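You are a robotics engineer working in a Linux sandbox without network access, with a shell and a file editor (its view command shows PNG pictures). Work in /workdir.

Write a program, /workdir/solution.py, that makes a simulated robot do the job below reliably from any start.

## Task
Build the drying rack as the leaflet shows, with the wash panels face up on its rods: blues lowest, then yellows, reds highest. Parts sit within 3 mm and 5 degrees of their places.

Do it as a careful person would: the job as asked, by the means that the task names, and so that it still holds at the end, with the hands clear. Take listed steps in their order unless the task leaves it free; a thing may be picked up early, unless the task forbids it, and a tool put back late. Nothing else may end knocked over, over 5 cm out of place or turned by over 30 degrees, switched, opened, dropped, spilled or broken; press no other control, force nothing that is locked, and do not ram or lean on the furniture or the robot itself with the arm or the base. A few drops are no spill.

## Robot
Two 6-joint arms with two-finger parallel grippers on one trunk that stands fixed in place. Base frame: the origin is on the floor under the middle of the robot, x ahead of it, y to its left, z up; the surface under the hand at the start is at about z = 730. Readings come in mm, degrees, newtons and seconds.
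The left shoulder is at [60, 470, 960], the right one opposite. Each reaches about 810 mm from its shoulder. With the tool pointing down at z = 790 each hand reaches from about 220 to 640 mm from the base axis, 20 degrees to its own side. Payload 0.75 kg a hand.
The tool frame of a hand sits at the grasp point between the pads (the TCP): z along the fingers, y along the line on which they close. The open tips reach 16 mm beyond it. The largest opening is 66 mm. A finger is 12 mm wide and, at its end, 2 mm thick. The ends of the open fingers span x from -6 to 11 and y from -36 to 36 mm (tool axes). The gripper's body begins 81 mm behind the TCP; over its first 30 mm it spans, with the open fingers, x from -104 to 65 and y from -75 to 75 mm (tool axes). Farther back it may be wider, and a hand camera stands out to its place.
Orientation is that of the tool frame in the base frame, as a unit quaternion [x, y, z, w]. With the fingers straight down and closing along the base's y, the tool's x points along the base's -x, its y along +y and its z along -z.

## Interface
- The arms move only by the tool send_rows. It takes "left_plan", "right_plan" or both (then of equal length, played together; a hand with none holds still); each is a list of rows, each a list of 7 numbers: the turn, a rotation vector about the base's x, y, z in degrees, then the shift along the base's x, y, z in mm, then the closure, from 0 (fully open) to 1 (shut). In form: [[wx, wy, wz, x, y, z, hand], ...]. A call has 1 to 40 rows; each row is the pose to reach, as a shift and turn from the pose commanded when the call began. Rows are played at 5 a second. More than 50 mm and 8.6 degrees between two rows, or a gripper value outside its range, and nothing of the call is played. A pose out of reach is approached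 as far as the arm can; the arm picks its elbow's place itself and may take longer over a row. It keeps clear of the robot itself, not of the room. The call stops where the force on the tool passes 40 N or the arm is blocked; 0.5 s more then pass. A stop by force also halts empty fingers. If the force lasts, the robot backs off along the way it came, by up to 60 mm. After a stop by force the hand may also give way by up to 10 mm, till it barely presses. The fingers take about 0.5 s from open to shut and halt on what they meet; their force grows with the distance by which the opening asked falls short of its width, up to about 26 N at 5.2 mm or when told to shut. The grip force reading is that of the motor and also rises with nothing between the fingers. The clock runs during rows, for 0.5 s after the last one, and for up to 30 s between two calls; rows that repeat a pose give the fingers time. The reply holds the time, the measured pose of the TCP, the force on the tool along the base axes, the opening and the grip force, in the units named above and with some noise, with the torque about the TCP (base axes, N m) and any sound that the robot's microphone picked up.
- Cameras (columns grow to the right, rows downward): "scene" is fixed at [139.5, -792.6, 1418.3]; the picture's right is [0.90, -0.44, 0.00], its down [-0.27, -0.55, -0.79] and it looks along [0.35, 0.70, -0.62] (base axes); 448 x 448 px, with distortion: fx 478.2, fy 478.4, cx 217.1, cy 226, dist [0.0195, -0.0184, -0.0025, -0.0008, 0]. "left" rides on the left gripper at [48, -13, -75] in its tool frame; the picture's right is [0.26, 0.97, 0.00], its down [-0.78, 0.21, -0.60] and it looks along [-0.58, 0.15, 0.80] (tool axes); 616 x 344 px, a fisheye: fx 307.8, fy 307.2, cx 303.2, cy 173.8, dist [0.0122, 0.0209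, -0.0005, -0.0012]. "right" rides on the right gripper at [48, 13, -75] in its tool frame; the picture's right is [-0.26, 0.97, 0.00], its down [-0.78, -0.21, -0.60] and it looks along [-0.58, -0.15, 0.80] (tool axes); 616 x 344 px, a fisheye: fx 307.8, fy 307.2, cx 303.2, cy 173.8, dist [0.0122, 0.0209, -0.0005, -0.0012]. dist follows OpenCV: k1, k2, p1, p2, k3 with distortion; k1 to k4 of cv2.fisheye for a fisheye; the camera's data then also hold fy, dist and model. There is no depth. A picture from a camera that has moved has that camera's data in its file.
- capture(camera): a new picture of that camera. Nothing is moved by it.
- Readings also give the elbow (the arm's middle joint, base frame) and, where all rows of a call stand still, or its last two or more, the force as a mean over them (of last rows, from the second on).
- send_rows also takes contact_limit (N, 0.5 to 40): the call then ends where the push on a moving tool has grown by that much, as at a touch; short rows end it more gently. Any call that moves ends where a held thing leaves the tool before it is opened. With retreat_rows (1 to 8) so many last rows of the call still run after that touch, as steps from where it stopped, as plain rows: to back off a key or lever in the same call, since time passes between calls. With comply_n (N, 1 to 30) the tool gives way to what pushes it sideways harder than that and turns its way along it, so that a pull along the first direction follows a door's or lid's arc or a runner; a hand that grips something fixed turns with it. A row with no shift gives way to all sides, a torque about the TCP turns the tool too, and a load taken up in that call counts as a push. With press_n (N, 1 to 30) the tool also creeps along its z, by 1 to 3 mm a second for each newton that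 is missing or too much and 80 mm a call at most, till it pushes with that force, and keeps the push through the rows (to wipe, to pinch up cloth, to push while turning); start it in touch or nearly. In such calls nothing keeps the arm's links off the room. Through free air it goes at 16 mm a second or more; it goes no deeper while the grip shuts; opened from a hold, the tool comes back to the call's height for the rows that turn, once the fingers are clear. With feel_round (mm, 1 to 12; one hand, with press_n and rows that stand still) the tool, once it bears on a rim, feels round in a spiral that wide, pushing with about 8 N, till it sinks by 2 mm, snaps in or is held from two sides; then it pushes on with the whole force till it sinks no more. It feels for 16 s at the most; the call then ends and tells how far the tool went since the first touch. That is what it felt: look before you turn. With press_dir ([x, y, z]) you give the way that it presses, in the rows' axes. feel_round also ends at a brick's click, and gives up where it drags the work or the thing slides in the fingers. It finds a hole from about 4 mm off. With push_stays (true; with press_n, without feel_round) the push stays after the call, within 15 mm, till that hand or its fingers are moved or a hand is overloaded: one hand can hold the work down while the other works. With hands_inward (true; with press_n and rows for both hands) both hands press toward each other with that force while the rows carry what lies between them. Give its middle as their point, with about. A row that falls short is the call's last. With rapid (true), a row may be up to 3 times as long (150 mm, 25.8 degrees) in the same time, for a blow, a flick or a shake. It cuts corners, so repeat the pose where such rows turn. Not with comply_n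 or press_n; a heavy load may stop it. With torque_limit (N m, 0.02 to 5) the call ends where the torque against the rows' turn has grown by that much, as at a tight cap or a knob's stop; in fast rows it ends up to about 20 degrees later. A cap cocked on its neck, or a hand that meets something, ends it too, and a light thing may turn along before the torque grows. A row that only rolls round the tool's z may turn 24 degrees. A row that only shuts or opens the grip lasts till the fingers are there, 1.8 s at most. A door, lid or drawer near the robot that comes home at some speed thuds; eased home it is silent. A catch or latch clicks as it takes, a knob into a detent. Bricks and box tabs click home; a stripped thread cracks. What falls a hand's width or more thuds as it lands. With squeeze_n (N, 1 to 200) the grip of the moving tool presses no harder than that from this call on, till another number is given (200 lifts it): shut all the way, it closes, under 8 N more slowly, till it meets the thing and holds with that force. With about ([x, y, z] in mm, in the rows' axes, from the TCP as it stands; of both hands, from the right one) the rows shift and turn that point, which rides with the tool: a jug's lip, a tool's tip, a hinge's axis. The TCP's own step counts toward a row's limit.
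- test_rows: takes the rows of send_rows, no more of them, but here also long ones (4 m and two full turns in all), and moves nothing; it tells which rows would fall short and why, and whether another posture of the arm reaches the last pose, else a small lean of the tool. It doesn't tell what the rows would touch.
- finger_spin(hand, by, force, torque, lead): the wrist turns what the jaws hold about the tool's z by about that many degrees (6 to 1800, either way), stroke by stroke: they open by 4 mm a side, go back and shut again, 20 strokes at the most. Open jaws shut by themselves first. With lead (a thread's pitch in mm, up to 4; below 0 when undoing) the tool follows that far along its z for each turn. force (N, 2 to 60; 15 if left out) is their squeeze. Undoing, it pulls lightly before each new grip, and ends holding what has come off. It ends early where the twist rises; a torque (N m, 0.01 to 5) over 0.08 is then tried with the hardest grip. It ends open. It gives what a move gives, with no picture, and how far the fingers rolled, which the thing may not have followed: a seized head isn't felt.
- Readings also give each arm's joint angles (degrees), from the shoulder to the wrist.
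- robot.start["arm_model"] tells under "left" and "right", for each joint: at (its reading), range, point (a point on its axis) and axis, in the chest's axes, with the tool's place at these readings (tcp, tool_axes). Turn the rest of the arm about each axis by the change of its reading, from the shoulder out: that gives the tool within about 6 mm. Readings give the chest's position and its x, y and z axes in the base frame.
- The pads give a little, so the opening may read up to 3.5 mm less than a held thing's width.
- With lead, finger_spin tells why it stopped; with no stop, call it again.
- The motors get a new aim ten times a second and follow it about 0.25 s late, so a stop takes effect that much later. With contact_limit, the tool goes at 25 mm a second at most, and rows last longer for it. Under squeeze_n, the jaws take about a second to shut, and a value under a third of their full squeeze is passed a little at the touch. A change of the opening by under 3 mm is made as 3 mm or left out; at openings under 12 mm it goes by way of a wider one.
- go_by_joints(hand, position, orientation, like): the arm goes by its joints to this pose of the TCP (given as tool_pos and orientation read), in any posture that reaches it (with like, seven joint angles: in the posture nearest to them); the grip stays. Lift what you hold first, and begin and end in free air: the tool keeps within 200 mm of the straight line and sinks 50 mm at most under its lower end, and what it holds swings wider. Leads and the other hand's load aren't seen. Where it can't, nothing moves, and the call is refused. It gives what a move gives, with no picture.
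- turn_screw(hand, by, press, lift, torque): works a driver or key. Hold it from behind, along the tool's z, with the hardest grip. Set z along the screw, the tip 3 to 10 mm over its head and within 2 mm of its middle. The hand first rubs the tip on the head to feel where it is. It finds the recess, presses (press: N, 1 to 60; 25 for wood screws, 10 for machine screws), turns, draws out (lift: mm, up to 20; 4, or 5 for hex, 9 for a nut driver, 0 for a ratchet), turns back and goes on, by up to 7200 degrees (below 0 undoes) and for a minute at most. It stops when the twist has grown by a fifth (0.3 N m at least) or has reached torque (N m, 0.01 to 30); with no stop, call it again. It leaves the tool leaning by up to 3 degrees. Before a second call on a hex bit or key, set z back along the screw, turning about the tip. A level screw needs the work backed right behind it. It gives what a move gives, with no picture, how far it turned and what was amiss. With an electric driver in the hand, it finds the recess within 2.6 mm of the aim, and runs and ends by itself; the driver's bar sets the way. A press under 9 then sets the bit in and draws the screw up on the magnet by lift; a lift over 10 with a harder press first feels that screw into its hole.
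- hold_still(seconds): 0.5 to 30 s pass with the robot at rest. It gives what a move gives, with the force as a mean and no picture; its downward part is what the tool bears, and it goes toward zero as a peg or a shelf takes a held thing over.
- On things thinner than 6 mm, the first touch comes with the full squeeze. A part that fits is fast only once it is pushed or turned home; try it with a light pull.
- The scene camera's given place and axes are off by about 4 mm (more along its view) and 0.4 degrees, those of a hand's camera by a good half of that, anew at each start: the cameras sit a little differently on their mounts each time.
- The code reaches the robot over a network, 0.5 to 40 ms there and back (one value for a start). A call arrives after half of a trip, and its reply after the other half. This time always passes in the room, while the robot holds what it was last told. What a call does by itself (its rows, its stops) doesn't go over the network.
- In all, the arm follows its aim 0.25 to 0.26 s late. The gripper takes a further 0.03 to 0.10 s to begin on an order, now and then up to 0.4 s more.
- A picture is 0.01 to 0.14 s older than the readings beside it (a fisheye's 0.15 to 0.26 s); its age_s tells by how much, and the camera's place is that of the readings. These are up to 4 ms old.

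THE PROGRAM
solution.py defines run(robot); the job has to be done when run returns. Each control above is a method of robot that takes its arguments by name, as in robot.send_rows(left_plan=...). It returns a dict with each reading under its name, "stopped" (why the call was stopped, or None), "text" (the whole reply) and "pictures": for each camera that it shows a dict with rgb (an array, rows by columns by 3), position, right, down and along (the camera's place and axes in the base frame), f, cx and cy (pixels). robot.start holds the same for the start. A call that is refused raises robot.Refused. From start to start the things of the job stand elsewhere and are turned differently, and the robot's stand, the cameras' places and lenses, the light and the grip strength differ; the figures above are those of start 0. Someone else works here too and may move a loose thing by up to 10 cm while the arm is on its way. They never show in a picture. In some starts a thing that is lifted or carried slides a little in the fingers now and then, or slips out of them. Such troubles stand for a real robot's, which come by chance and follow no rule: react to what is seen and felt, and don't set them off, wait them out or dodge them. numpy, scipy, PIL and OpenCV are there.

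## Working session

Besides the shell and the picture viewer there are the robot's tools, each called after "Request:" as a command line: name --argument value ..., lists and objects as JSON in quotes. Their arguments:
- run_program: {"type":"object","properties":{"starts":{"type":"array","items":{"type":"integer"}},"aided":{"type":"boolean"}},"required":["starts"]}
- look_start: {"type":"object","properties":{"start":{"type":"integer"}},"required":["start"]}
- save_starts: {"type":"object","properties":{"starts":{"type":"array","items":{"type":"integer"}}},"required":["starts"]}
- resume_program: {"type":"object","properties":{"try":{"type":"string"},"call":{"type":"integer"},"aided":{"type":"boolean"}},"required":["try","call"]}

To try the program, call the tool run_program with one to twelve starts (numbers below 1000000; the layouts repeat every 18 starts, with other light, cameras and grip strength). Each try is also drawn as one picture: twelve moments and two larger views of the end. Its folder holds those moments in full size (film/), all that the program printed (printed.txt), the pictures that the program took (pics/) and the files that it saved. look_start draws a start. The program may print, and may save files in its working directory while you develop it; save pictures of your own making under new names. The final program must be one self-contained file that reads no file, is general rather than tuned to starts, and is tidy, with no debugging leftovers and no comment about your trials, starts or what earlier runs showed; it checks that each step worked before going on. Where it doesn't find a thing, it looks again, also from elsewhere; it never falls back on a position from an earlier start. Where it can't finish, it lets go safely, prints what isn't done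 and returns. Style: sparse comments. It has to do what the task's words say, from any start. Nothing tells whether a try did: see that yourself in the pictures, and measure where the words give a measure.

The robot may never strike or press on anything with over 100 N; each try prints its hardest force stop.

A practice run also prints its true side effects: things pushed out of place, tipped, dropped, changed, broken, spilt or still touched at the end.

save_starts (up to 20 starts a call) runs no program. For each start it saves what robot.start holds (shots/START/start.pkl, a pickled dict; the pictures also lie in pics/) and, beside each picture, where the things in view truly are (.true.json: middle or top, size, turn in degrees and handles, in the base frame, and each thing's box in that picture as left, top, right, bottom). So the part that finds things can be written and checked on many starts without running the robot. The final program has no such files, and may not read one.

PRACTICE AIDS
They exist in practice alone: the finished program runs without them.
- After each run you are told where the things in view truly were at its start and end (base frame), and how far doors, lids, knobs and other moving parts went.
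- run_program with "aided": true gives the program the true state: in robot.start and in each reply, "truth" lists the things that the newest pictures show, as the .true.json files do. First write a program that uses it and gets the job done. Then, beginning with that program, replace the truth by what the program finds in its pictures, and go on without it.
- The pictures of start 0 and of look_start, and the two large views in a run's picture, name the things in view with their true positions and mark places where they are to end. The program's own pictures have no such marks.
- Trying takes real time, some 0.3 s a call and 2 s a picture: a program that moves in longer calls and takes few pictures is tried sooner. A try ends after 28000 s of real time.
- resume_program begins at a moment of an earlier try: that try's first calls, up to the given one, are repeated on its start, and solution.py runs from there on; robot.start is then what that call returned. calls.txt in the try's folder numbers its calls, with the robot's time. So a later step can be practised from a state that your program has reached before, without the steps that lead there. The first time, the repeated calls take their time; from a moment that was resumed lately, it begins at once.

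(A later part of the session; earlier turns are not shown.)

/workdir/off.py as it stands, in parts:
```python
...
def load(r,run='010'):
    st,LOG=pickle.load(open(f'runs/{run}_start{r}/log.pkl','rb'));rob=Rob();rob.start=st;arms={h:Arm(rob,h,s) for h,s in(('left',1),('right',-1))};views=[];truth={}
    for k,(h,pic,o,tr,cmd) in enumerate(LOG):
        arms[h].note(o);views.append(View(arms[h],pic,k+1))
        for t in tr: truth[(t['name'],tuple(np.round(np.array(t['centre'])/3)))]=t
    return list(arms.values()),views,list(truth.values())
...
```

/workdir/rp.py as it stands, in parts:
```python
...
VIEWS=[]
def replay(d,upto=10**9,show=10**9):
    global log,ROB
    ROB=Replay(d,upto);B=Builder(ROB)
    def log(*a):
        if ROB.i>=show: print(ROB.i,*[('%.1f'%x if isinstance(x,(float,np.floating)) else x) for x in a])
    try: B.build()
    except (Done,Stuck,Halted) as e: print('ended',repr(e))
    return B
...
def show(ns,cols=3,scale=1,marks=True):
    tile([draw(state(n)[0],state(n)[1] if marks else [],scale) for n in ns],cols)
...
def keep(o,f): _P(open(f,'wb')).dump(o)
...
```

```bash
cd /workdir; cat s/i_build.py
```

```text
# ---------------------------------------------------------------- the job

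# Tool poses of the left hand for the first look: x, y, z, yaw, tilt, lean. The right hand mirrors them.
SURVEY = np.array([(340, 140, 970, 0, 0, 0), (420, 120, 930, 0, -18, 0), (430, 150, 930, -60, -5, 0),
                   (400, 70, 910, -10, 20, 15), (330, 170, 920, -90, -15, 0), (300, 60, 920, 20, -20, -15),
                   (320, 280, 920, 0, -22, 0), (480, 260, 920, -10, -20, 0), (400, 280, 920, 65, -5, 0),
                   (460, 440, 920, 0, -18, 0), (310, 460, 930, 10, -10, 10), (480, 430, 920, -75, 10, 0)])
PARK = np.array([300, 330, 970, 0, 0, 0])
SQUEEZE = {SIDE: 200, CAP: 200, ROD: 200, PANEL: 12}
# The height from which a part is let into its slot, and the offsets of repeated attempts.
ENTRY = {SIDE: PEG_HEIGHT + 2.5, CAP: PEG_HEIGHT + 2.5, ROD: NOTCH_DEPTH + 2, PANEL: 4}
DITHER = [(0, 0), (0, 0), (-1, 0), (1, 0), (0, 1), (0, -1)]


def mirrored(arm, row):
    x, y, z, *turn = row * [1, arm.side, 1, arm.side, 1, arm.side]
    return hand_pose((x, y, z), *turn)


class Slot:
    """A place on the rack, in the base's frame."""

    def __init__(self, shape, x, y, z, yaw=0, colour=None, below=None):
        self.shape, self.local, self.colour, self.below = shape, pose((x, y, z), rot(Z * yaw)), colour, below

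    def __str__(self):
        x, y, z = self.local[:3, 3]
        where = ('far' if x > 0 else 'near') if self.shape is ROD else 'left' if y > 0 else 'right'
        return f'the {where} {self.colour + " " if self.colour else ""}{self.shape.name}, {z:.0f} mm up'

    def takes(self, part):
        return part.shape is self.shape and part.colour == self.colour

    def miss(self, local):
        """How far a pose in the base's frame is from this place."""
        if self.shape is ROD:
            axis = local[:3, 0] * np.sign(local[1, 0])
            return np.r_[local[:3, 3] - self.local[:3, 3], angle(Y, axis) * unit(np.cross(Y, axis))]
        return min((gap(T, self.local) for T in local @ symmetries(self.shape)), key=lambda d: norm(d[3:]))

    def fits(self, local):
        miss = self.miss(local)
        return norm(miss[:2]) < 2.2 and abs(miss[2]) < 2 and norm(miss[3:5]) < 2 and abs(miss[5]) < 3.2


def leaflet_steps():
    steps, stacks = [], [None, None]
    for level, colours in enumerate((('ultramarine', 'phthalo'), ('gamboge', 'lemon'), ('scarlet', 'rose'), None)):
        floor = BASE_HEIGHT + level * SIDE_HEIGHT
        stacks = [Slot(SIDE if colours else CAP, 0, y, floor, below=below) for y, below in zip((STACK_Y, -STACK_Y), stacks)]
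        steps.append(stacks)
        if colours:
            axis = floor + SIDE_HEIGHT - NOTCH_DEPTH + ROD_RADIUS
            steps.append([Slot(ROD, x, 0, axis, 90) for x in (NOTCH_X, -NOTCH_X)])
            steps.append([Slot(PANEL, 0, y, axis + ROD_RADIUS, colour=c) for y, c in zip((PANEL_Y, -PANEL_Y), colours)])
    return steps


class Stuck(Exception):
    """The job can't go on."""


class Builder:
    def __init__(self, robot):
        self.arms = [Arm(robot, 'left', 1), Arm(robot, 'right', -1)]
        self.table, self.steps = Table(self.arms), leaflet_steps()
        self.slots = [slot for step in self.steps for slot in step]

    # ------------------------------------------------------------ moving

    def outline(self, arm):
        hand = hand_points(round(arm.opening))
        return np.vstack([hand, apply(arm.load.local, arm.load.shape.skin)]) if arm.load else hand

    def above(self, arm, T, margin, points=None):
        """The lowest pose from T upward that keeps this margin."""
        room = self.table.terrain().room(T[None], self.outline(arm) if points is None else points)[0, margin]
        return arm.within_reach(raised(T, max(0, -room)))

    def travel(self, arm, T):
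        """Up, across as low as is safe, and down; the other arm makes way first."""
        for other in self.arms:
            if other is not arm and norm(gap(other.meant, mirrored(other, PARK))) > 20:
                self.cross(other, mirrored(other, PARK))
        self.cross(arm, T)

    def cross(self, arm, T):
        start, terrain, points = arm.meant, self.table.terrain(), self.outline(arm)
        for extra in range(0, 200, 10):
            height = max(start[2, 3], T[2, 3]) + extra
            a, b = (arm.within_reach(raised(P, height - P[2, 3])) for P in (start, T))
            path = arm.arc(arm.joints(a), arm.joints(b), 10)
            if terrain.room(np.array([arm.pose_at(q) for q in path]), points)[:, -1].min() >= 0 or height > 990:
                break
        up = arm.line(start, a, 25) + [arm.joints(a)] if height > start[2, 3] + 3 else []
        down = [path[-1]] + arm.line(b, T, 22) if height > T[2, 3] + 3 else []
        arm.play(up + arm.arc(arm.joints(a), path[-1], 30) + down + [arm.joints(T)] * 2)
        arm.learn()

    # ------------------------------------------------------------ looking

    def survey(self, rows):
        views = []
        for arm in self.arms:
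            for row in rows:
                self.travel(arm, self.above(arm, mirrored(arm, row), -1))
                views.append(self.table.picture(arm))
        return views

    def look_at(self, point, earlier):
        """A picture of this point, from another direction than the earlier views."""
        terrain, found = self.table.terrain(), []
        seen_from = np.array([view.camera()[:3, 3] - point for view in earlier] or [-Z])
        for arm in [arm for arm in self.arms if arm.load] or self.arms:
            lens = LENS * [1, arm.side, 1]
            poses = np.array([hand_pose(point, yaw, tilt) @ pose(unit(lens) * far - lens)
                              for yaw, tilt, far in grid(range(-120, 121, 30), (-28, -14, 0, 14), (190, 240, 290))])
            cost = arm.strain(poses) + np.where(terrain.room(poses, self.outline(arm))[:, -1] < 0, np.inf, 0)
            eyes = apply(poses, lens)[:, 0] - point
            cost += norm(eyes, axis=1) / 25 + angle(eyes, Z) / 15 + np.maximum(0, 40 - angle(eyes[:, None], seen_from).min(1)) / 3
            cost += norm(poses[:, :3, 3] - arm.T[:3, 3], axis=1) / 200
            found.append((cost.min(), arm, poses[cost.argmin()]))
        cost, arm, T = min(found, key=lambda entry: entry[0])
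        if not np.isfinite(cost):
            return []
        self.travel(arm, T)
        return [self.look(arm)]

    def look(self, arm):
        view = self.table.picture(arm)
        self.table.align(view)
        log('  look', view.number, arm.name, view.slack, self.table.base.offset[[0, 1, 5]], *['%s%d/%d' % (t.shape.name[0], 100 * s @ c / c.sum(), c.sum()) for t in self.table.things for s, c in [support(t, [view], self.table.things)] if c.sum() > 20])  # dev
        VIEWS.append((view, [(t, t.local, t.holder) for t in self.table.things]))  # dev
        return view

    def take_stock(self):
        table, views = self.table, self.survey(SURVEY)
        if not table.calibrate(views):
            views += self.survey(SURVEY[::-1] + [25, -25, 15, 15, 0, 0])
            if not table.calibrate(views):
                raise Stuck('the base was not found')
        doubtful = table.find_all(views, table.area())
        table.refine(views)
        table.find_leaflet(views)
        for arm in self.arms:
            arm.blur = 1.2
        for _ in range(2):
            for point in doubtful:
                views += self.look_at(point, views[-2:])
            doubtful = table.find_all(views, table.area())
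        table.name_panels(views)
        table.note_stands()

    def search(self, shape, point, views=()):
        """Looks for a missing part at this point, then around it, then everywhere."""
        table, views = self.table, list(views)
        log('search', shape.name, point)  # dev
        count, places = len(table.parts(shape)), [point, point]
        for turn, radius in enumerate((150, 230, 230, 1000)):
            area = np.clip(point[:2] + [[-radius], [radius]], *table.area())
            views += [view for place in places for view in self.look_at(place, views)] if turn < 3 else self.survey(SURVEY)
            places = table.find(shape, views, area, table.rests(shape, area), True)[:2] if views else []
            if len(table.parts(shape)) > count:
                table.name_panels(views)
                return
            places += [point * [1, 1, 0] + Z * MAT_Z + rot(Z * (a + 45 * turn)) @ X * 90 for a in (0, 120, 240)]

    def lose(self, part, views=()):
        self.table.things.remove(part)
        self.search(part.shape, part.middle, views)

    def seen(self, part, views, doubt):
        """Refits a part, if the views bear it out."""
        start = part.local
        shares = fit(part, [start], doubt, views, self.table.things, (6, 4, 3, 2))
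        verdict = borne_out(part, views, self.table.things)
        log('  seen', part.shape.name, verdict, 100 * shares, support(part, views, self.table.things)[1], gap(part.local, start))  # dev
        if not verdict:
            part.local = start
        return verdict

    def check_base(self, views):
        """Finds the base again if it has been moved; says whether it was in its place."""
        table, fresh = self.table, []
        if borne_out(table.base, views, table.things) is not False:
            return True
        log('base amiss')  # dev
        for turn in range(5):
            fresh += self.look_at(table.base.middle + rot(Z * 90 * turn) @ X * 70 * (turn > 0), fresh)
            if turn and table.find_base(fresh):
                return False
        raise Stuck('the base was lost')

    def inspect(self, parts, point):
        """Checks where these parts are, from a second and third side if one of them seems out of place."""
        views = []
        for turn in range(3):
            views += self.look_at(point, views)
            if not self.check_base(views):
                views = self.look_at(parts[0].middle, [])
            verdicts = {part: self.seen(part, views, RESTING) for part in parts}
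            parts = [part for part in parts if not verdicts[part] or self.table.on_rack(part) and not self.slot_of(part)]
            if not parts:
                return
            point = parts[0].middle
        for part in parts:
            if verdicts[part] is False:
                self.lose(part, views)

    def measure_load(self, arm, view):
        """Refits the held part, which may have slid or swung between the pads."""
        part, pads, things = arm.load, pose(TIP - Z * 5), self.table.things
        start = part.local
        shares = fit(part, [start], HELD, [view], things, (6, 4, 3, 2))
        if shares[support(part, [view], things)[1] > 12].min(initial=1) < 0.72:
            starts = [pads @ pose((x, 0, z), rot(Y * pitch)) @ inv(pads) @ start
                      for x, z, pitch in grid((0, -4, 4), (0, -4, 4), (0, -4, 4, -9, 9, -16, 16))]
            shares = fit(part, starts, HELD, [view], things, (7, 5, 4, 3, 2))
            if borne_out(part, [view], things) is not True:
                part.local = start
        log('  in hand', 100 * shares, support(part, [view], self.table.things)[1], gap(part.local, start))  # dev

    # ------------------------------------------------------------ handling

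    def pick(self, arm, part, grasp):
        self.travel(arm, self.above(arm, raised(part.T @ grasp.pose @ pose(Z * -25), 40), -1))
        before, view = part.T, self.look(arm)
        if not self.seen(part, [view], (2, 2, 0.3, 0.3, 0.3, 1.5)):
            self.inspect([part], part.middle)
            if part not in self.table.things or norm(gap(part.T, before)) > 6:
                return False
        T = part.T @ grasp.pose
        arm.asked = grasp.opening
        top = apply(part.T, part.shape.body.reshape(-1, 3))[:, 2].max()
        hover = raised(T, max(self.above(arm, T, 3, hand_points(grasp.opening))[2, 3] - T[2, 3], top + 3 - apply(T, TIP)[0, 2]))
        self.travel(arm, raised(hover, 15))
        for attempt in range(3):
            arm.settle(hover, 1.3 if grasp.seats else 0.7)
            arm.slide(T, 6)
            miss = gap(T, arm.T)
            log('  down', miss)  # dev
            if norm(miss[:3]) < (2.6 if grasp.seats else 1.6):
                arm.grip(0, 5, squeeze_n=SQUEEZE[part.shape])
                log('  gripped', arm.opening, gap(T, arm.T))  # dev
                if -4.5 < arm.opening - grasp.width < 2:
                    break
                self.release(arm, grasp.opening)
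                return False
            arm.slide(hover, 8)
        else:
            self.release(arm, grasp.opening)
            return False
        # The pads centre the part and square it to the hand.
        contact = pose(apply(grasp.pose, TIP)[0])
        nominal = inv(grasp.pose) @ contact
        shift = gap(inv(arm.T) @ part.T @ contact, nominal) * [1, 0, 1, 0, 1, 0]
        part.holder, part.local, arm.load, arm.grasp = arm, nudged(nominal, shift) @ inv(contact), part, grasp
        arm.slide(arm.within_reach(raised(arm.T, 30)), 8)
        return True

    def release(self, arm, opening):
        part, arm.load = arm.load, None
        if part:
            part.set(part.T)
            part.since = self.table.pictures + 1
        arm.grip(opening, 4)
        arm.slide(arm.within_reach(raised(arm.meant, 28)), 8)
        self.cross(arm, self.above(arm, arm.meant, -1, hand_points(WIDE)))
        arm.asked = WIDE

    def destination(self, arm, slot):
        for berths in (False, True) if slot else (True,):
            cost, T, final = self.plan(arm.load.shape, slot, berths).put(arm)
            if cost < 9:
                break
        if not np.isfinite(cost):
            raise Stuck('no place for the part in the hand')
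        return T, final

    def put(self, arm, slot):
        """Brings the held part to the slot, or to a berth on the way; with no slot, off the rack."""
        part, shape = arm.load, arm.load.shape
        self.measure_load(arm, self.look(arm))
        for aside in DITHER + [None]:
            slot = slot if aside else None
            T, final = self.destination(arm, slot)
            self.travel(arm, self.above(arm, T @ inv(part.local) @ pose(SIGHT * -100), -1))
            view = self.look(arm)
            self.measure_load(arm, view)
            self.check_base([view])
            T, final = self.destination(arm, slot)
            tool = T @ inv(part.local)
            hover = shifted(tool, [*aside, ENTRY[shape]] if final else Z * 6)
            self.travel(arm, raised(hover, 15))
            arm.settle(hover, 0.75 if final else 1.5)
            if shape is PANEL:
                arm.slide(raised(tool, -1), 2)
            else:
                arm.press(3)
            log('  put', final, gap(arm.T, tool))  # dev
            if not final or arm.T[2, 3] - tool[2, 3] < 3:
                break
            arm.slide(raised(tool, ENTRY[shape] + 15), 6)
        self.release(arm, arm.grasp.opening)
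        part.set(T, self.table.base if final else None)
        self.inspect([part] + [other for other in self.exposed() if final and other is not part],
                     (part.middle + self.table.base.middle * [1, 1, 0] + Z * part.middle[2]) / 2 if final else part.middle)
        log('  placed', slot.miss(inv(self.table.base.T) @ part.T) if final else part.middle)  # dev

    def recover(self, arm, slot):
        """After a stop: puts down what is still held, or finds what has fallen and checks what it may have hit."""
        part, table = arm.load, self.table
        if part and arm.opening > arm.grasp.width - 5:
            arm.slide(arm.within_reach(raised(arm.T, 30)), 8)
            self.put(arm, slot)
            return
        self.release(arm, max(arm.opening, 30))
        if part:
            floor = np.median(table.terrain(part).under(apply(part.T, part.shape.skin))[:, 0])
            part.set(raised(part.T, floor + 10 - part.middle[2]))
            self.lose(part)
            near = [other for other in table.things[2:] if norm(other.middle - part.middle) < 110
                    and (other in self.exposed() or not self.slot_of(other))]
            if near:
                self.inspect(near, part.middle)

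    # ------------------------------------------------------------ deciding

    def slot_of(self, part):
        local = inv(self.table.base.T) @ part.T
        return next((slot for slot in self.slots if slot.takes(part) and slot.fits(local)), None)

    def filled(self):
        """The parts that sit in their slots, by slot."""
        slots = {self.slot_of(part): part for part in self.table.things[2:] if part.holder not in self.arms}
        return {slot: slots[slot] for slot in self.slots if slot in slots}

    def exposed(self):
        return list(self.filled().values())[-4:]

    def goal(self, slot):
        below = self.filled().get(slot.below)
        return below.T @ pose(Z * SIDE_HEIGHT) if below else self.table.base.T @ slot.local

    def plan(self, shape, slot, with_berths):
        terrain, berths = self.table.terrain(), []
        if with_berths:
            berths = self.table.berths(shape, terrain, on_base=bool(slot))
            berths += [(self.goal(other), 0) for step in self.steps if slot in step and shape in STANDS
                       for other in step if other is not slot and other not in self.filled()]
        if not berths and not slot:
            raise Stuck('no free place on the mat')
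        return Plan(self.arms, shape, self.goal(slot) if slot else None, berths, terrain)

    def next_move(self, step):
        """The slot to work on and the parts that may go there; a stray part on the rack goes first."""
        table, filled = self.table, self.filled()
        for slot, part in filled.items():
            part.set(table.base.T @ nudged(slot.local, slot.miss(inv(table.base.T) @ part.T) * [1, 1, 0, 0, 0, 1]), table.base)
        due = self.slots[:self.slots.index(step[-1]) + 1]
        strays = [part for part in table.things[2:] if table.on_rack(part) and self.slot_of(part) not in due]
        waiting = [slot for slot in step if slot not in filled]
        if strays:
            part = max(strays, key=lambda part: part.middle[2])
            free = [slot for slot in waiting if slot.takes(part) and not any(
                inside(apply(inv(self.goal(slot)) @ other.T, other.shape.skin), slot.shape.body, 2).any()
                for other in strays if other is not part)]
            return min(free, key=lambda slot: norm(self.goal(slot)[:3, 3] - part.middle), default=None), [part]
        slot = waiting[0]
        taken = [filled.get(other) for other in self.slots[:self.slots.index(slot)]]
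        return slot, [part for part in table.things[2:] if slot.takes(part) and part not in taken]

    def choose(self, slot, parts, avoid):
        """The hand, part and grasp that do the move most easily."""
        for berths in (False, True) if slot else (True,):
            plan = self.plan(parts[0].shape, slot, berths)
            picks = [(*plan.pick(part.T, self.table.terrain(part), avoid), part) for part in parts]
            cost, arm, grasp, symmetry, part = min(picks, key=lambda entry: entry[0])
            if cost < 16:
                break
        if not np.isfinite(cost):
            raise Stuck(f'a {parts[0].shape.name} is out of reach')
        part.local = part.local @ symmetry
        log('plan', str(slot), cost, arm.name, 'from', part.middle, 'grasp', gap(grasp.pose, pose(R=DOWN)), grasp.opening)  # dev
        return arm, part, grasp

    def build(self):
        self.take_stock()
        rounds, avoid, stopped = {}, [], None
        while step := next((step for step in self.steps if any(slot not in self.filled() for slot in step)), None):
            rounds[step[0]] = rounds.get(step[0], 0) + 1
            if rounds[step[0]] > 18:
                raise Stuck('the parts would not sit')
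            try:
                if stopped:
                    self.recover(*stopped)
                    stopped = None
                    continue
                slot, parts = self.next_move(step)
                if not parts:
                    self.search(slot.shape, self.table.base.middle)
                    continue
                arm, part, grasp = self.choose(slot, parts, avoid)
                if self.pick(arm, part, grasp):
                    avoid = []
                    self.put(arm, slot)
                else:
                    avoid.append((arm, grasp))
            except Halted as halt:
                stopped = halt.arm, slot

    def finish(self):
        for arm in self.arms:
            if arm.load:
                arm.press(3)
                self.release(arm, WIDE)
        for arm in self.arms:
            self.cross(arm, mirrored(arm, PARK))


def run(robot):
    builder = Builder(robot)
    try:
        builder.build()
    except (Stuck, Halted) as reason:
        print('Not done:', reason)
    builder.finish()
```

```bash
cd /workdir; cat mk.py ed.py lg.sh rc.py rp.py off.py; ls; ls runs/017_start0
```

```text
# mk.py dev [patch code] | final
import sys,glob,re
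src=''.join(open(f).read() for f in sorted(glob.glob('/workdir/s/*.py')))
if sys.argv[1]=='final':
    src=''.join(l for l in src.splitlines(True) if not l.rstrip().endswith('# dev'))
else:
    src+='''

import pickle,collections,traceback,time as _t
np.set_printoptions(precision=1,suppress=True,linewidth=220)
VIEWS=collections.deque(maxlen=1);REC=[];LOGF=None
def log(*a):
    print(len(REC),*[('%.1f'%x if isinstance(x,(float,np.floating)) else x) for x in a],file=LOGF,flush=True)
def _slim(o):
    o=dict(o)
    if 'pictures' in o: o['pictures']={k:{a:b for a,b in p.items() if a!='rgb'} for k,p in o['pictures'].items()}
    return o
class _Rec:
    def __init__(s,r): s.r=r;s.start=r.start;s.Refused=r.Refused
    def __getattr__(s,n):
        def f(**k):
            o=getattr(s.r,n)(**k);REC.append((n,k,_slim(o)))
            if o.get('stopped'): log('STOPPED',o['stopped'])
            if 'sound' in o.get('text','').lower() or 'thud' in o.get('text',''): log('SOUND',[l for l in o['text'].splitlines() if 'sound' in l.lower() or 'thud' in l])
            return o
        return f
_run=run
def run(robot):
    global LOGF
    LOGF=open('log.txt','w');t0=_t.process_time()
    try: _run(_Rec(robot))
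    except Exception: log(traceback.format_exc());print(traceback.format_exc()[-300:])
    pickle.dump((_slim(robot.start),REC),open('rec.pkl','wb'));log('cpu',_t.process_time()-t0)
'''+(sys.argv[2] if len(sys.argv)>2 else '')+'\n'
open('/workdir/solution.py','w').write(src);compile(src,'s','exec');print(len(src.splitlines()),'lines')
def sub(f,a,b,n=1):
    f=f if '/' in f or '.' in f else __import__('glob').glob(f'/workdir/s/{f}_*.py')[0]
    s=open(f).read();assert a in s,(f,a);open(f,'w').write(s.replace(a,b) if n==0 else s.replace(a,b,n))
def cut(f,a,b,new=''):
    f=f if '/' in f or '.' in f else __import__('glob').glob(f'/workdir/s/{f}_*.py')[0]
    s=open(f).read();i=s.index(a);j=s.index(b,i) if b else len(s);open(f,'w').write(s[:i]+new+s[j:])
#!/bin/bash
# lg.sh run from to [pattern]
awk -v a=${2:-0} -v b=${3:-99999} '$1+0>=a && $1+0<=b' runs/$1/log.txt | grep -E "${4:-plan|put|placed|STOP|search|amiss|SOUND|False|None|gripped|cpu|Error}" | sed 's/  */ /g; s/\[ /[/g; s/ \]/]/g' | cut -c1-${W:-150}
import pickle,numpy as np,sys
np.set_printoptions(precision=1,suppress=True,linewidth=220)
st,rec=pickle.load(open(f'runs/{sys.argv[1]}/rec.pkl','rb'))
for i in range(int(sys.argv[2]),int(sys.argv[3])+1):
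    n,k,o=rec[i-1]
    if n=='capture': print(i,n);continue
    h='left' if 'left_plan' in k else 'right';P=np.array(k[h+'_plan'])
    print(i,h[0],len(P),P[-1],np.array(o[h+'_tool_pos']),o[h+'_opening'],'F',np.array(o[h+'_force']),'q',np.delete(o[h+'_joint angles'],2),o['text'].split('1.0]]')[-1].strip()[:200] if len(sys.argv)>4 else '')
# replay a recorded run offline: B=replay('011_start0',upto=call)
exec(open('off.py').read())
class Done(BaseException): pass
class Replay:
    class Refused(Exception): pass
    def __init__(s,d,upto):
        s.d='runs/'+d;s.start,s.rec=pickle.load(open(s.d+'/rec.pkl','rb'));s.i=0;s.upto=min(upto,len(s.rec))
        s.pics=[f for f in sorted(glob.glob(s.d+'/pics/*.png'),key=lambda f:int(os.path.basename(f).split('_')[0])) if not os.path.basename(f).startswith('000')]
    def __getattr__(s,n):
        def f(**k):
            if s.i>=s.upto: raise Done
            if n=='capture':
                while s.i<s.upto-1 and s.rec[s.i][0]!=n: s.i+=1;print('skip call',s.i)
            elif s.rec[s.i][0]=='capture':
                print('extra call',s.i);return [o for m,_,o in s.rec[:s.i] if m!='capture'][-1]
            m,_,o=s.rec[s.i];s.i+=1
            if m=='capture':
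                j=sum(r[0]=='capture' for r in s.rec[:s.i])-1
                o=dict(o,pictures={c:dict(p,rgb=cv2.imread(s.pics[j])[:,:,::-1]) for c,p in o['pictures'].items()})
            return o
        return f
VIEWS=[]
def replay(d,upto=10**9,show=10**9):
    global log,ROB
    ROB=Replay(d,upto);B=Builder(ROB)
    def log(*a):
        if ROB.i>=show: print(ROB.i,*[('%.1f'%x if isinstance(x,(float,np.floating)) else x) for x in a])
    try: B.build()
    except (Done,Stuck,Halted) as e: print('ended',repr(e))
    return B
def state(n):
    view,S=[x for x in VIEWS if x[0].number==n][0];out=[]
    for t,l,h in S:
        c=Thing(t.shape,l);c.holder=h if isinstance(h,Arm) else None
        if isinstance(h,Thing): c.local=[x[1] for x in S if x[0] is h][0]@l
        out.append(c)
    return view,out
def show(ns,cols=3,scale=1,marks=True):
    tile([draw(state(n)[0],state(n)[1] if marks else [],scale) for n in ns],cols)
class _P(pickle.Pickler):
    def persistent_id(s,o): return ('S',o.name) if isinstance(o,Shape) else ('R','') if isinstance(o,Replay) else None
class _U(pickle.Unpickler):
    def persistent_load(s,p): return SH[p[1]] if p[0]=='S' else None
def keep(o,f): _P(open(f,'wb')).dump(o)
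def back(f): return _U(open(f,'rb')).load()
# offline harness
import pickle,glob,time,sys,os,collections
import numpy as np
np.set_printoptions(precision=1,suppress=True,linewidth=220)
QUIET=False
def log(*a):
    if not QUIET: print(*[('%.1f'%x if isinstance(x,(float,np.floating)) else x) for x in a])
for f in sorted(glob.glob('s/[a-y]_*.py')): exec(compile(open(f).read(),f,'exec'))
RUNS=[0,19,38,61,80,100,120,140,161]
class Rob: pass
def load(r,run='010'):
    st,LOG=pickle.load(open(f'runs/{run}_start{r}/log.pkl','rb'));rob=Rob();rob.start=st;arms={h:Arm(rob,h,s) for h,s in(('left',1),('right',-1))};views=[];truth={}
    for k,(h,pic,o,tr,cmd) in enumerate(LOG):
        arms[h].note(o);views.append(View(arms[h],pic,k+1))
        for t in tr: truth[(t['name'],tuple(np.round(np.array(t['centre'])/3)))]=t
    return list(arms.values()),views,list(truth.values())
def draw(view,things,scale=2,mask=False):
    im=cv2.resize((255*(view.image[:,:,::-1]/65280.)**.8).astype(np.uint8),None,fx=scale,fy=scale,interpolation=cv2.INTER_CUBIC)
    if mask:
        cs,_=cv2.findContours(view.clear,cv2.RETR_LIST,cv2.CHAIN_APPROX_NONE);cv2.drawContours(im,[((c+.5)*scale).astype(np.int32) for c in cs],-1,(255,0,255),1)
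    for t in things:
        if not in_sight(view,t): continue
        e=Edges(view,t,things)
        if not len(e): continue
        d=view.match(e.uv,e.normal,2+e.slop)
        for u,ok in zip((e.uv+.5)*scale-.5,np.abs(d)<1+e.slop): cv2.circle(im,(int(round(u[0]*16)),int(round(u[1]*16))),16,(0,255,0) if ok else (0,0,255),-1,cv2.LINE_AA,4)
    return im[::-1,::-1]
def tile(ims,cols,out='v/a.png'):
    ims=list(ims)+[ims[0]*0]*(-len(ims)%cols);cv2.imwrite(out,np.vstack([np.hstack(ims[i:i+cols]) for i in range(0,len(ims),cols)]))
SH={s.name:s for s in(MAT,BASE,SIDE,ROD,PANEL,CAP,LEAFLET,STANDS[ROD][0],STANDS[PANEL][0])}
def restore(r):
    arms,views,truth=load(r);E,TH=pickle.load(open(f'v/full{r}.pkl','rb'));tb=Table(arms)
    for a,e in zip(arms,E): a.error=e
    for n,T,c in TH:
        t=Thing(SH[n],T);t.colour=c;(tb.things if len(t.shape.samples) else tb.fixtures).append(t)
    tb.mat,tb.base=tb.things[:2];tb.stands=[(ROD if t.shape.name=='cradles' else PANEL,t.T) for t in tb.fixtures[1:]]
    return tb,views,truth
ed.py
lg.sh
mk.py
mont.py
off.py
old
out.txt
pics
rc.py
rp.py
runs
s
shots
solution.py
src
start0
t1.py
t10.py
t11.py
t12.py
t13.py
t14.py
t15.py
t16.py
t17.py
t18.py
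t2.py
t3.py
t4.py
t5.py
t6.py
t7.py
t8.py
t9.py
t_carve.py
t_g.py
t_h.py
t_h2.py
t_m.py
v
x2.py
x3.py
x4.py
calls.txt
film
film.png
log.txt
pics
printed.txt
rec.pkl
solution.py
```

```bash
cd /workdir; ./lg.sh 017_start0 480 2000 | head -90; echo; ./lg.sh 017_start7 300 2000 | head -50; cat runs/017_start*/printed.txt
```

```text
486 gripped 14.9 [0.2 -0.5 1. 0.1 -0.2 -0.2]
493 put False [-1.5 0.7 -0.2 0.2 0.1 -0.]
498 placed [331.1 -41.6 760.]
498 plan the right side, 54 mm up 5.1 right from [331.1 -41.6 760.] grasp [1.4 0. 35. 0. -12. 0.] 38
505 gripped 15.2 [0.9 0.2 -0.1 0.2 -0. -0.2]
513 put True [-1.2 0.3 11.8 0.1 -0. 0.1]
520 put True [0.4 0.1 0.8 -0.2 -0.1 -0.]
525 placed [-0.7 -0.3 0.1 -0.1 0. -0.]
525 plan the far rod, 84 mm up 10.7 left from [426.6 242.9 753.5] grasp [-26. 0. 10.4 0. -22. 0.] 28
552 plan the far rod, 84 mm up 10.8 left from [302.9 241.1 753.5] grasp [31.5 0. 8.1 0. 22. 0.] 28
588 plan the far rod, 84 mm up 11.4 left from [303.8 241.5 753.5] grasp [6.5 0. 8.1 0. 22. 0.] 28
629 plan the far rod, 84 mm up 11.4 left from [426.2 242.7 753.5] grasp [-1. 0. 10.4 0. -22. 0.] 28
651 plan the far rod, 84 mm up 11.8 left from [426.4 242.6 753.5] grasp [-2.8 0. 10.1 0. -32. 0.] 28
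677 plan the far rod, 84 mm up 12.0 left from [307.4 241.7 753.5] grasp [30. 0. 9.2 0. 12. 0.] 28
712 plan the far rod, 84 mm up 12.8 left from [426.4 242.5 753.5] grasp [-49.1 0. 10.4 0. -12. 0.] 28
740 plan the far rod, 84 mm up 12.8 left from [426.3 242.3 753.5] grasp [-27.8 0. 10.1 0. -32. 0.] 28
765 plan the far rod, 84 mm up 12.9 left from [307.4 241.8 753.5] grasp [32.8 0. 11.4 0. 22. 0.] 28
799 plan the far rod, 84 mm up 12.9 left from [426.2 242.1 753.5] grasp [-27.3 0. 13.6 0. -22. 0.] 28
829 plan the far rod, 84 mm up 13.5 left from [307.3 242.1 753.5] grasp [7.8 0. 11.4 0. 22. 0.] 28
870 plan the far rod, 84 mm up 13.5 left from [426.2 241.9 753.5] grasp [-2.3 0. 13.6 0. -22. 0.] 28
895 plan the far rod, 84 mm up 12.8 left from [426.5 241.9 753.5] grasp [-51. 0. 10.4 0. -22. 0.] 28
925 plan the far rod, 84 mm up 13.9 left from [426.2 241.9 753.5] grasp [-4.6 0. 13. 0. -32. 0.] 28
949 plan the far rod, 84 mm up 13.2 left from [307.3 242. 753.5] grasp [55. 0. 9.2 0. 12. 0.] 28
981 plan the far rod, 84 mm up 14.0 left from [307.3 242.2 753.5] grasp [30.7 0. 12.6 0. 12. 0.] 28
1017 plan the far rod, 84 mm up 14.2 left from [426.3 241.6 753.5] grasp [-29.6 0. 13. 0. -32. 0.] 28
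1044 plan the far rod, 84 mm up 14.3 left from [426.2 241.5 753.6] grasp [22.2 0. 10.1 0. -32. 0.] 28
1070 cpu 100.7

327 plan the near rod, 48 mm up 6.7 left from [285. 55.8 753.6] grasp [5. 0. 9.2 0. 12. 0.] 28
369 plan the near rod, 48 mm up 6.8 left from [287.8 55.5 753.6] grasp [25.9 0. 10.4 0. -12. 0.] 28
371 seen rod False [39.3 40.] [26. 3.] [1. 0.4 -0. 0. -0. -0.1]
413 plan the near rod, 48 mm up 6.8 left from [289.3 56.3 753.6] grasp [-24.1 0. 10.4 0. -12. 0.] 28
455 plan the near rod, 48 mm up 7.0 left from [291.3 56.2 753.6] grasp [-20. 0. 9.2 0. 12. 0.] 28
497 plan the near rod, 48 mm up 7.1 left from [291.7 56.2 753.6] grasp [-1. 0. 10.4 0. -22. 0.] 28
539 plan the near rod, 48 mm up 7.2 right from [291.9 56.2 753.6] grasp [0.9 0. 10.4 0. -12. 0.] 28
547 gripped 8.5 [3.1 0.8 1.9 0.3 -0.4 -0.4]
555 put True [1.6 0.2 -2.9 0.2 -0.6 -0.2]
560 seen rod None [50. 88.9] [0. 7.] [-0.1 -1.9 0. 0. 0. -0.3]
563 seen rod None [50. 93.8] [0. 14.] [0.1 -0.6 -0. 0.1 0. 0.3]
566 base amiss
573 seen rod None [50. 87.5] [0. 6.] [0.2 -0.1 -0. 0. -0. -0.6]
573 placed [-1.3 0.2 -0. -0. 0. 0.]
573 plan the left ultramarine panel, 52 mm up 18.3 right from [314. -229.5 753.5] grasp [-15. 0. 11.9 0. -22. 0.] 66.0
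581 gripped 51.5 [-0.4 -2.8 0.6 -0.5 0.2 -0.1]
588 put False [-0.2 0.3 1.8 0. -0. -0.1]
598 placed [453.3 19.3 796.7]
598 plan the left ultramarine panel, 52 mm up 7.9 left from [453.3 19.3 796.7] grasp [-13.1 0. 11.9 0. -12. 0.] 66.0
637 plan the left ultramarine panel, 52 mm up 8.1 left from [453.2 19.4 796.8] grasp [0.9 0. 11.9 0. -12. 0.] 66.0
661 plan the left ultramarine panel, 52 mm up 8.2 left from [453. 19.4 796.9] grasp [-1. 0. 11.9 0. -22. 0.] 66.0
695 plan the left ultramarine panel, 52 mm up 8.3 left from [452.9 19.4 797.] grasp [-15. 0. 11.9 0. -22. 0.] 66.0
733 plan the left ultramarine panel, 52 mm up 9.2 left from [452.9 19.5 797.1] grasp [0.9 0. 11.9 0. -12. 0.] 60
767 plan the left ultramarine panel, 52 mm up 9.4 left from [452.8 19.5 797.1] grasp [-1. 0. 11.9 0. -22. 0.] 60
800 plan the left ultramarine panel, 52 mm up 9.8 left from [452.7 19.5 797.2] grasp [-13.1 0. 11.9 0. -12. 0.] 60
829 plan the left ultramarine panel, 52 mm up 10.2 left from [452.7 19.5 797.2] grasp [-2.8 0. 11.6 0. -32. 0.] 66.0
865 plan the left ultramarine panel, 52 mm up 10.3 left from [452.8 19.6 797.2] grasp [-15. 0. 11.9 0. -22. 0.] 60
904 plan the left ultramarine panel, 52 mm up 10.5 left from [452.7 19.6 797.3] grasp [-16.8 0. 11.6 0. -32. 0.] 66.0
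942 plan the left ultramarine panel, 52 mm up 10.6 left from [452.5 19.6 797.3] grasp [-48.1 0. 11.9 0. -12. 0.] 66.0
984 plan the left ultramarine panel, 52 mm up 11.2 left from [452.7 19.6 797.2] grasp [-46. 0. 11.5 0. 0. 0.] 66.0
1024 plan the left ultramarine panel, 52 mm up 11.6 left from [452.9 19.6 797.2] grasp [-11. 0. 11.5 0. 0. 0.] 66.0
1052 plan the left ultramarine panel, 52 mm up 11.8 left from [453. 19.6 797.2] grasp [-13.1 0. 11.9 0. -12. 0.] 66.0
1085 plan the left ultramarine panel, 52 mm up 11.9 left from [452.9 19.6 797.3] grasp [-50. 0. 11.9 0. -22. 0.] 66.0
1125 plan the left ultramarine panel, 52 mm up 12.0 left from [452.7 19.6 797.3] grasp [0.9 0. 11.9 0. -12. 0.] 66.0
1152 plan the left ultramarine panel, 52 mm up 12.1 left from [452.7 19.6 797.3] grasp [-2.8 0. 11.6 0. -32. 0.] 60
1191 cpu 52.1
Not done: the parts would not sit
Not done: no place for the part in the hand
Not done: the parts would not sit
```

View /workdir/runs/017_start0/film.png

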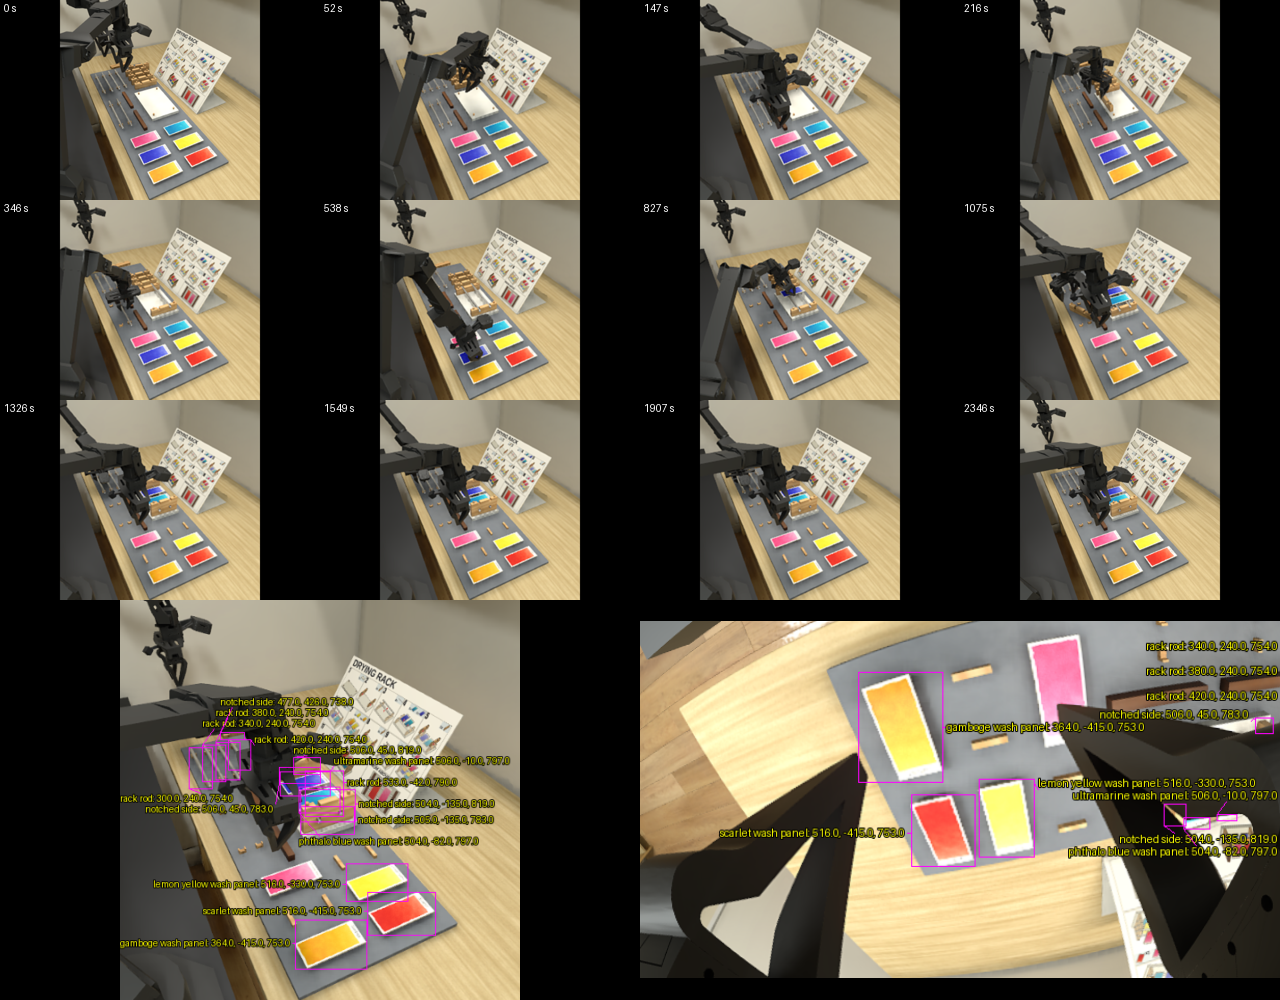

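```bash
cd /workdir; W=200 ./lg.sh 017_start0 130 300 'plan|put|placed|STOP|amiss|seen|gripped|down|in hand|look' | head -90
```

```text
136 put True [1.6 1.3 -0.5 0.6 -0.6 0.1]
141 look 42 right [-0.4 0.1 0.8 0.2 0.1 -0.1] [0.1 -0.8 0.] m97/32 b79/49 p88/168 s93/96 s92/80 c92/22 r66/26 r67/37
141 seen rod None [50. 40.] [0. 3.] [0. 0. 0. 0. 0. 0.]
141 seen side True [91.7 95.7] [34. 45.] [-0.1 0.3 -0.1 0. 0.1 -0.4]
141 seen side True [96.9 94.1] [62. 32.] [0.2 0. -0.1 -0. -0.1 0.2]
143 look 43 right [-0.4 -0. 0.2 0.3 0.2 0.] [-0.3 1.2 0.2] m79/69 b96/49 s92/136 s94/135 s88/80 s87/160 c95/39 r97/55
143 seen rod True [98.2 87.5] [53. 6.] [0.6 0.3 0. 0. 0. -0.]
143 placed [0.6 0.3 0. 0. 0. -0.]
143 plan the near rod, 48 mm up 6.0 right from [348.1 -43.3 753.5] grasp [0.9 0. 10.4 0. -12. 0.] 28
145 look 44 right [-0.7 0.1 1.5 0.6 0.1 0.] [-0.5 -0.7 -0.2] m97/70 b91/50 s80/37 s84/67 c92/24 c89/120 r70/66 r95/35 r70/67 r77/66
145 seen rod True [97.1 80.] [32. 3.] [0.2 -0.2 -0. -0. -0. 0.2]
148 down [2.5 0.2 1.8 0.1 -0.2 -0.3]
151 down [1. -0.5 -0.3 0.1 0.1 0.]
152 gripped 8.6 [2.5 -0.7 -0.2 0.1 -0.1 -0.1]
154 look 45 right [-0.3 0.7 0.4 0. -0.1 0.] [-1.1 -0. 0.6] b98/48 c56/33
154 in hand [88.9 50.] [7. 0.] [0.2 0.1 1.1 0. -0.6 0.2]
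156 look 46 right [-0.3 0.3 0.6 0.1 0.2 0.] [1.4 0.2 -0.5] m95/22 b94/35 s90/94 c96/49
156 in hand [88.9 50.] [7. 0.] [0.2 0.2 1.7 0. -0.7 0.2]
160 put True [0.1 -1.4 3. -0.4 0.1 0.1]
165 look 47 right [-0.4 0.3 1. 0.2 0. -0.1] [0.4 -0.7 -0.1] b51/82 p90/193 p87/27 s85/37 s91/80 s92/78 c97/77 r80/21 r74/32
165 base amiss
167 look 48 right [-0.9 0.4 1.2 0.1 0.2 -0.] [-0.2 -0.6 -0.] b73/99 p76/74 p80/26 p57/57 s89/42 s83/52 s92/48 c94/79
169 look 49 right [-0.6 -0.4 0.5 0.3 0.2 -0.] [0.2 1.4 0.1] m87/54 b98/50 s88/130 s91/132 s90/132 s83/38 s90/154 c59/26 r68/66 r92/46
171 look 50 right [-0.3 -0.3 0.8 0.5 0.1 0.1] [-0.1 0.1 0.] m96/57 b72/97 p77/72 s87/112 s90/177 s88/121 s87/124 s87/145 c94/31 r92/49
171 seen rod True [95.7 87.5] [44. 6.] [-0.3 -0.3 -0. -0. 0. -0.3]
171 seen side True [97.5 80.9] [79. 66.] [-0. 0. 0. 0.1 -0.1 0.1]
171 seen side True [93.4 82.] [74. 48.] [-0.3 0. -0. 0. -0.1 0.1]
171 seen rod None [50. 90.] [0. 8.] [-0.2 1.8 -0. 0. 0. -0.]
173 look 51 right [-0.4 -0. 0. 0.3 0.2 0.] [-0.2 1.1 0.] m81/68 b94/49 s87/137 s92/136 s88/84 s92/141 c95/42 r92/60
173 base amiss
175 look 52 right [-0.8 -0.6 0.6 0.3 0.1 0.] [0.2 -1.1 -0.] m95/36 b96/58 p90/51 s92/85 s93/110 s85/102 s85/101 s90/108 c91/31 r84/46
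178 look 53 left [0.1 -0. 0.2 -0. -0. 0.1] [0.6 -0.3 0.] b92/60 s87/143 s90/87 s90/128 s87/151 c86/87 c58/31 r92/23
181 look 54 right [-0.4 -0. 0.6 0.2 0.1 -0.1] [0.1 0. -0.1] m97/32 b95/65 p97/135 s92/75 s93/74 c86/27 r90/28 r95/32
181 seen rod None [50. 20.] [0. 3.] [0. 0. 0. 0. 0. 0.]
183 look 55 right [-0.5 -0. 0.1 0.3 0.2 0.] [-0.4 1.1 0.2] m77/71 b96/48 s89/135 s91/134 s91/71 s90/132 c95/39 r88/55
183 seen rod True [96.2 87.5] [50. 6.] [-0.7 0.3 0. 0. -0. -0.3]
183 placed [-0.3 -0.3 -0. -0. 0. -0.3]
183 plan the left ultramarine panel, 52 mm up 11.6 right from [369.9 -327.5 753.5] grasp [-15. 0. 11.9 0. -22. 0.] 66.0
185 look 56 right [-0.1 1. 0.6 0.1 0.1 0.1] [-1.3 -0.1 0.3] m84/34 b96/43 p94/107 p85/160 p96/107 p75/172 p78/75 p97/171 c96/87
185 seen panel True [96.5 96.2] [83. 24.] [-0. -0.1 0. -0. -0.1 -0.1]
191 down [-1.5 -2.7 -3.6 -0.2 -0.1 -0.2]
195 down [-1.1 -1.4 -4.4 -0. 0.1 0.1]
200 down [-0.4 -2.6 -4.1 -0. 0.1 -0.6]
204 plan the left ultramarine panel, 52 mm up 11.8 right from [369.8 -327.5 753.5] grasp [-1. 0. 11.9 0. -22. 0.] 66.0
206 look 57 right [-0.3 0.9 0.4 0.1 0.1 0.1] [-0.5 0.2 0.2] m91/43 b92/30 p96/97 p80/158 p95/95 p80/150 p77/68 p97/171 c94/69
206 seen panel True [96. 96.2] [73. 24.] [0.1 -0. -0. -0. 0. 0.]
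209 down [-1.4 -1.7 -4.9 -0. 0.4 -0.8]
214 down [-1.7 -2.5 -4.5 -0.3 -0.1 -0.3]
219 down [-1.3 -2. -3.9 -0.4 -0.1 -0.2]
223 plan the left ultramarine panel, 52 mm up 13.4 right from [370. -327.6 753.5] grasp [-15. 0. 11.9 0. -22. 0.] 60
225 look 58 right [-0.3 0.9 0.7 0. 0. 0.2] [0.3 0.8 -0.6] m82/31 b88/26 p93/110 p83/174 p96/100 p76/170 p81/67 p98/171 c96/76
225 seen panel True [93.2 96.2] [86. 24.] [-0.1 -0. 0. 0. -0. 0.]
229 down [-1. -2.4 -3.8 -0.2 0.1 -0.4]
233 down [-2.1 -2.1 -4.2 -0.2 0.1 -0.1]
236 down [-0.1 -2.8 -3.5 -0.3 -0. -0.9]
240 plan the left ultramarine panel, 52 mm up 13.9 right from [369.8 -327.6 753.5] grasp [-1. 0. 11.9 0. -22. 0.] 60
242 look 59 right [-0.3 0.9 0.3 0.1 0.1 0.1] [-0.1 -0.4 0.3] m95/43 b82/30 p95/98 p79/160 p96/93 p77/151 p80/67 p97/171 c93/68
242 seen panel True [94.7 96.2] [74. 24.] [0.1 -0. -0. 0. 0. -0.]
245 down [-1.6 -1.9 -3.5 -0.3 0.1 -0.2]
249 down [-2.4 -1.2 -3.4 -0.1 0.3 -0.4]
253 down [-1.3 -1.9 -4.2 0. 0.1 -0.3]
257 plan the left ultramarine panel, 52 mm up 14.1 right from [370. -327.6 753.5] grasp [-16.8 0. 11.6 0. -32. 0.] 66.0
259 look 60 right [-0.3 1.2 0.7 0.2 0.2 0.1] [0.1 0.6 0.7] m84/28 b78/43 p96/103 p82/161 p95/87 p85/179 p78/87 p97/171 c96/77
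259 seen panel True [95.1 96.2] [79. 24.] [-0. -0.1 0. -0. -0. 0.]
264 down [-0.1 -0.7 -4.5 -0.1 0.2 -0.1]
269 down [-0.7 -0.8 -4.5 0.2 0.3 -0.]
273 down [-0.6 0.2 -3.8 0.4 0.4 0.]
277 plan the left ultramarine panel, 52 mm up 14.1 right from [369.9 -327.6 753.5] grasp [-2.8 0. 11.6 0. -32. 0.] 66.0
279 look 61 right [-0.2 0.9 0.5 0.1 0.2 0.1] [-0.2 0.3 0.3] m93/25 b81/46 p94/91 p76/140 p96/89 p85/170 p82/85 p97/171 c96/48
279 seen panel True [94.2 96.2] [67. 24.] [0.1 -0. -0. 0. 0. 0.]
283 down [0.4 -1. -4. -0.1 0.2 -0.2]
287 down [-0.4 -1.4 -3.6 0.1 0.1 -0.5]
292 down [0.5 1.1 -3.8 -0.1 0. 0.2]
296 plan the left ultramarine panel, 52 mm up 14.8 right from [370.1 -327.6 753.5] grasp [-48.1 0. 11.9 0. -12. 0.] 66.0
298 look 62 right [-0.6 -0.1 0.2 -0.1 -0. 0.] [0. 0. 0.] m92/64 p86/171 p96/201 p93/115 p68/163 p77/71 p94/171
298 seen panel True [96.4 76.9] [108. 63.] [0.1 0. -0. -0. 0.1 0.1]
```

```bash
cd /workdir; export OMP_NUM_THREADS=1; python -c "
import json,glob
f=sorted(glob.glob('shots/0/*.true.json'))+sorted(glob.glob('shots/0/pics/*.true.json'));print(f)
t=json.load(open(f[0]));t=t if isinstance(t,list) else t.get('things',t)
for x in t[:16]: print(x)
" | cut -c1-220; cat > t19.py <<'E'
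exec(open('rp.py').read())
B=replay('017_start0',184)
keep((B,VIEWS),'v/st17_0.pkl')
show([43,45,46,50,54,55],2,1)
E
time python t19.py
```

```text
['shots/0/pics/000_left.true.json', 'shots/0/pics/000_right.true.json', 'shots/0/pics/000_scene.true.json']
{'name': 'notched side', 'centre': [525.0, 120.0, 765.0], 'size': [16.0, 130.0, 47.0], 'yaw': -90.0, 'tilt': 0, 'foot_top_z': [742.0, 789.0], 'box': [233, 122, 263, 219]}
{'name': 'rack rod', 'centre': [300.0, 240.0, 754.0], 'size': [212.0, 10.0, 10.0], 'yaw': -90.0, 'tilt': 6, 'foot_top_z': [748.0, 759.0], 'box': [301, -12, 486, 62]}
{'name': 'ultramarine wash panel', 'centre': [364.0, -330.0, 753.0], 'size': [52.0, 116.0, 4.0], 'yaw': -90.0, 'tilt': 0, 'foot_top_z': [751.0, 755.0], 'box': [-53, -23, -2, 69]}
{'name': 'notched side', 'centre': [525.0, 168.0, 765.0], 'size': [16.0, 130.0, 47.0], 'yaw': -90.0, 'tilt': 0, 'foot_top_z': [742.0, 789.0], 'box': [266, 130, 302, 224]}
{'name': 'rack rod', 'centre': [340.0, 240.0, 754.0], 'size': [212.0, 10.0, 10.0], 'yaw': -90.0, 'tilt': 6, 'foot_top_z': [748.0, 759.0], 'box': [290, 26, 470, 91]}
{'name': 'phthalo blue wash panel', 'centre': [516.0, -245.0, 753.0], 'size': [52.0, 116.0, 4.0], 'yaw': -90.0, 'tilt': 0, 'foot_top_z': [751.0, 755.0], 'box': [-11, 72, 39, 138]}
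{'name': 'notched side', 'centre': [525.0, 216.0, 765.0], 'size': [16.0, 130.0, 47.0], 'yaw': -90.0, 'tilt': 0, 'foot_top_z': [742.0, 789.0], 'box': [300, 138, 341, 229]}
{'name': 'rack rod', 'centre': [380.0, 240.0, 754.0], 'size': [212.0, 10.0, 10.0], 'yaw': -90.0, 'tilt': 6, 'foot_top_z': [748.0, 759.0], 'box': [281, 62, 455, 120]}
{'name': 'gamboge wash panel', 'centre': [364.0, -415.0, 753.0], 'size': [52.0, 116.0, 4.0], 'yaw': -90.0, 'tilt': 0, 'foot_top_z': [751.0, 755.0]}
{'name': 'notched side', 'centre': [525.0, 264.0, 765.0], 'size': [16.0, 130.0, 47.0], 'yaw': -90.0, 'tilt': 0, 'foot_top_z': [742.0, 789.0], 'box': [330, 146, 379, 235]}
{'name': 'rack rod', 'centre': [420.0, 240.0, 754.0], 'size': [212.0, 10.0, 10.0], 'yaw': -90.0, 'tilt': 6, 'foot_top_z': [748.0, 759.0], 'box': [273, 96, 439, 146]}
{'name': 'lemon yellow wash panel', 'centre': [516.0, -330.0, 753.0], 'size': [52.0, 116.0, 4.0], 'yaw': -90.0, 'tilt': 0, 'foot_top_z': [751.0, 755.0], 'box': [-45, 66, 1, 129]}
{'name': 'notched side', 'centre': [562.0, 307.0, 765.0], 'size': [16.0, 130.0, 47.0], 'yaw': 83.0, 'tilt': 0, 'foot_top_z': [742.0, 789.0], 'box': [343, 175, 397, 253]}
{'name': 'rack rod', 'centre': [300.0, -45.0, 754.0], 'size': [212.0, 10.0, 10.0], 'yaw': -90.0, 'tilt': 6, 'foot_top_z': [748.0, 759.0], 'box': [26, -85, 235, 24]}
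{'name': 'scarlet wash panel', 'centre': [516.0, -415.0, 753.0], 'size': [52.0, 116.0, 4.0], 'yaw': -90.0, 'tilt': 0, 'foot_top_z': [751.0, 755.0], 'box': [-61, 65, -24, 138]}
{'name': 'notched side', 'centre': [477.0, 426.0, 738.0], 'size': [16.0, 130.0, 47.0], 'yaw': 6.0, 'tilt': 90, 'foot_top_z': [730.0, 746.0], 'box': [445, 137, 486, 181]}
ended Done()
real	0m46.628s
user	0m46.044s
sys	0m0.295s
```

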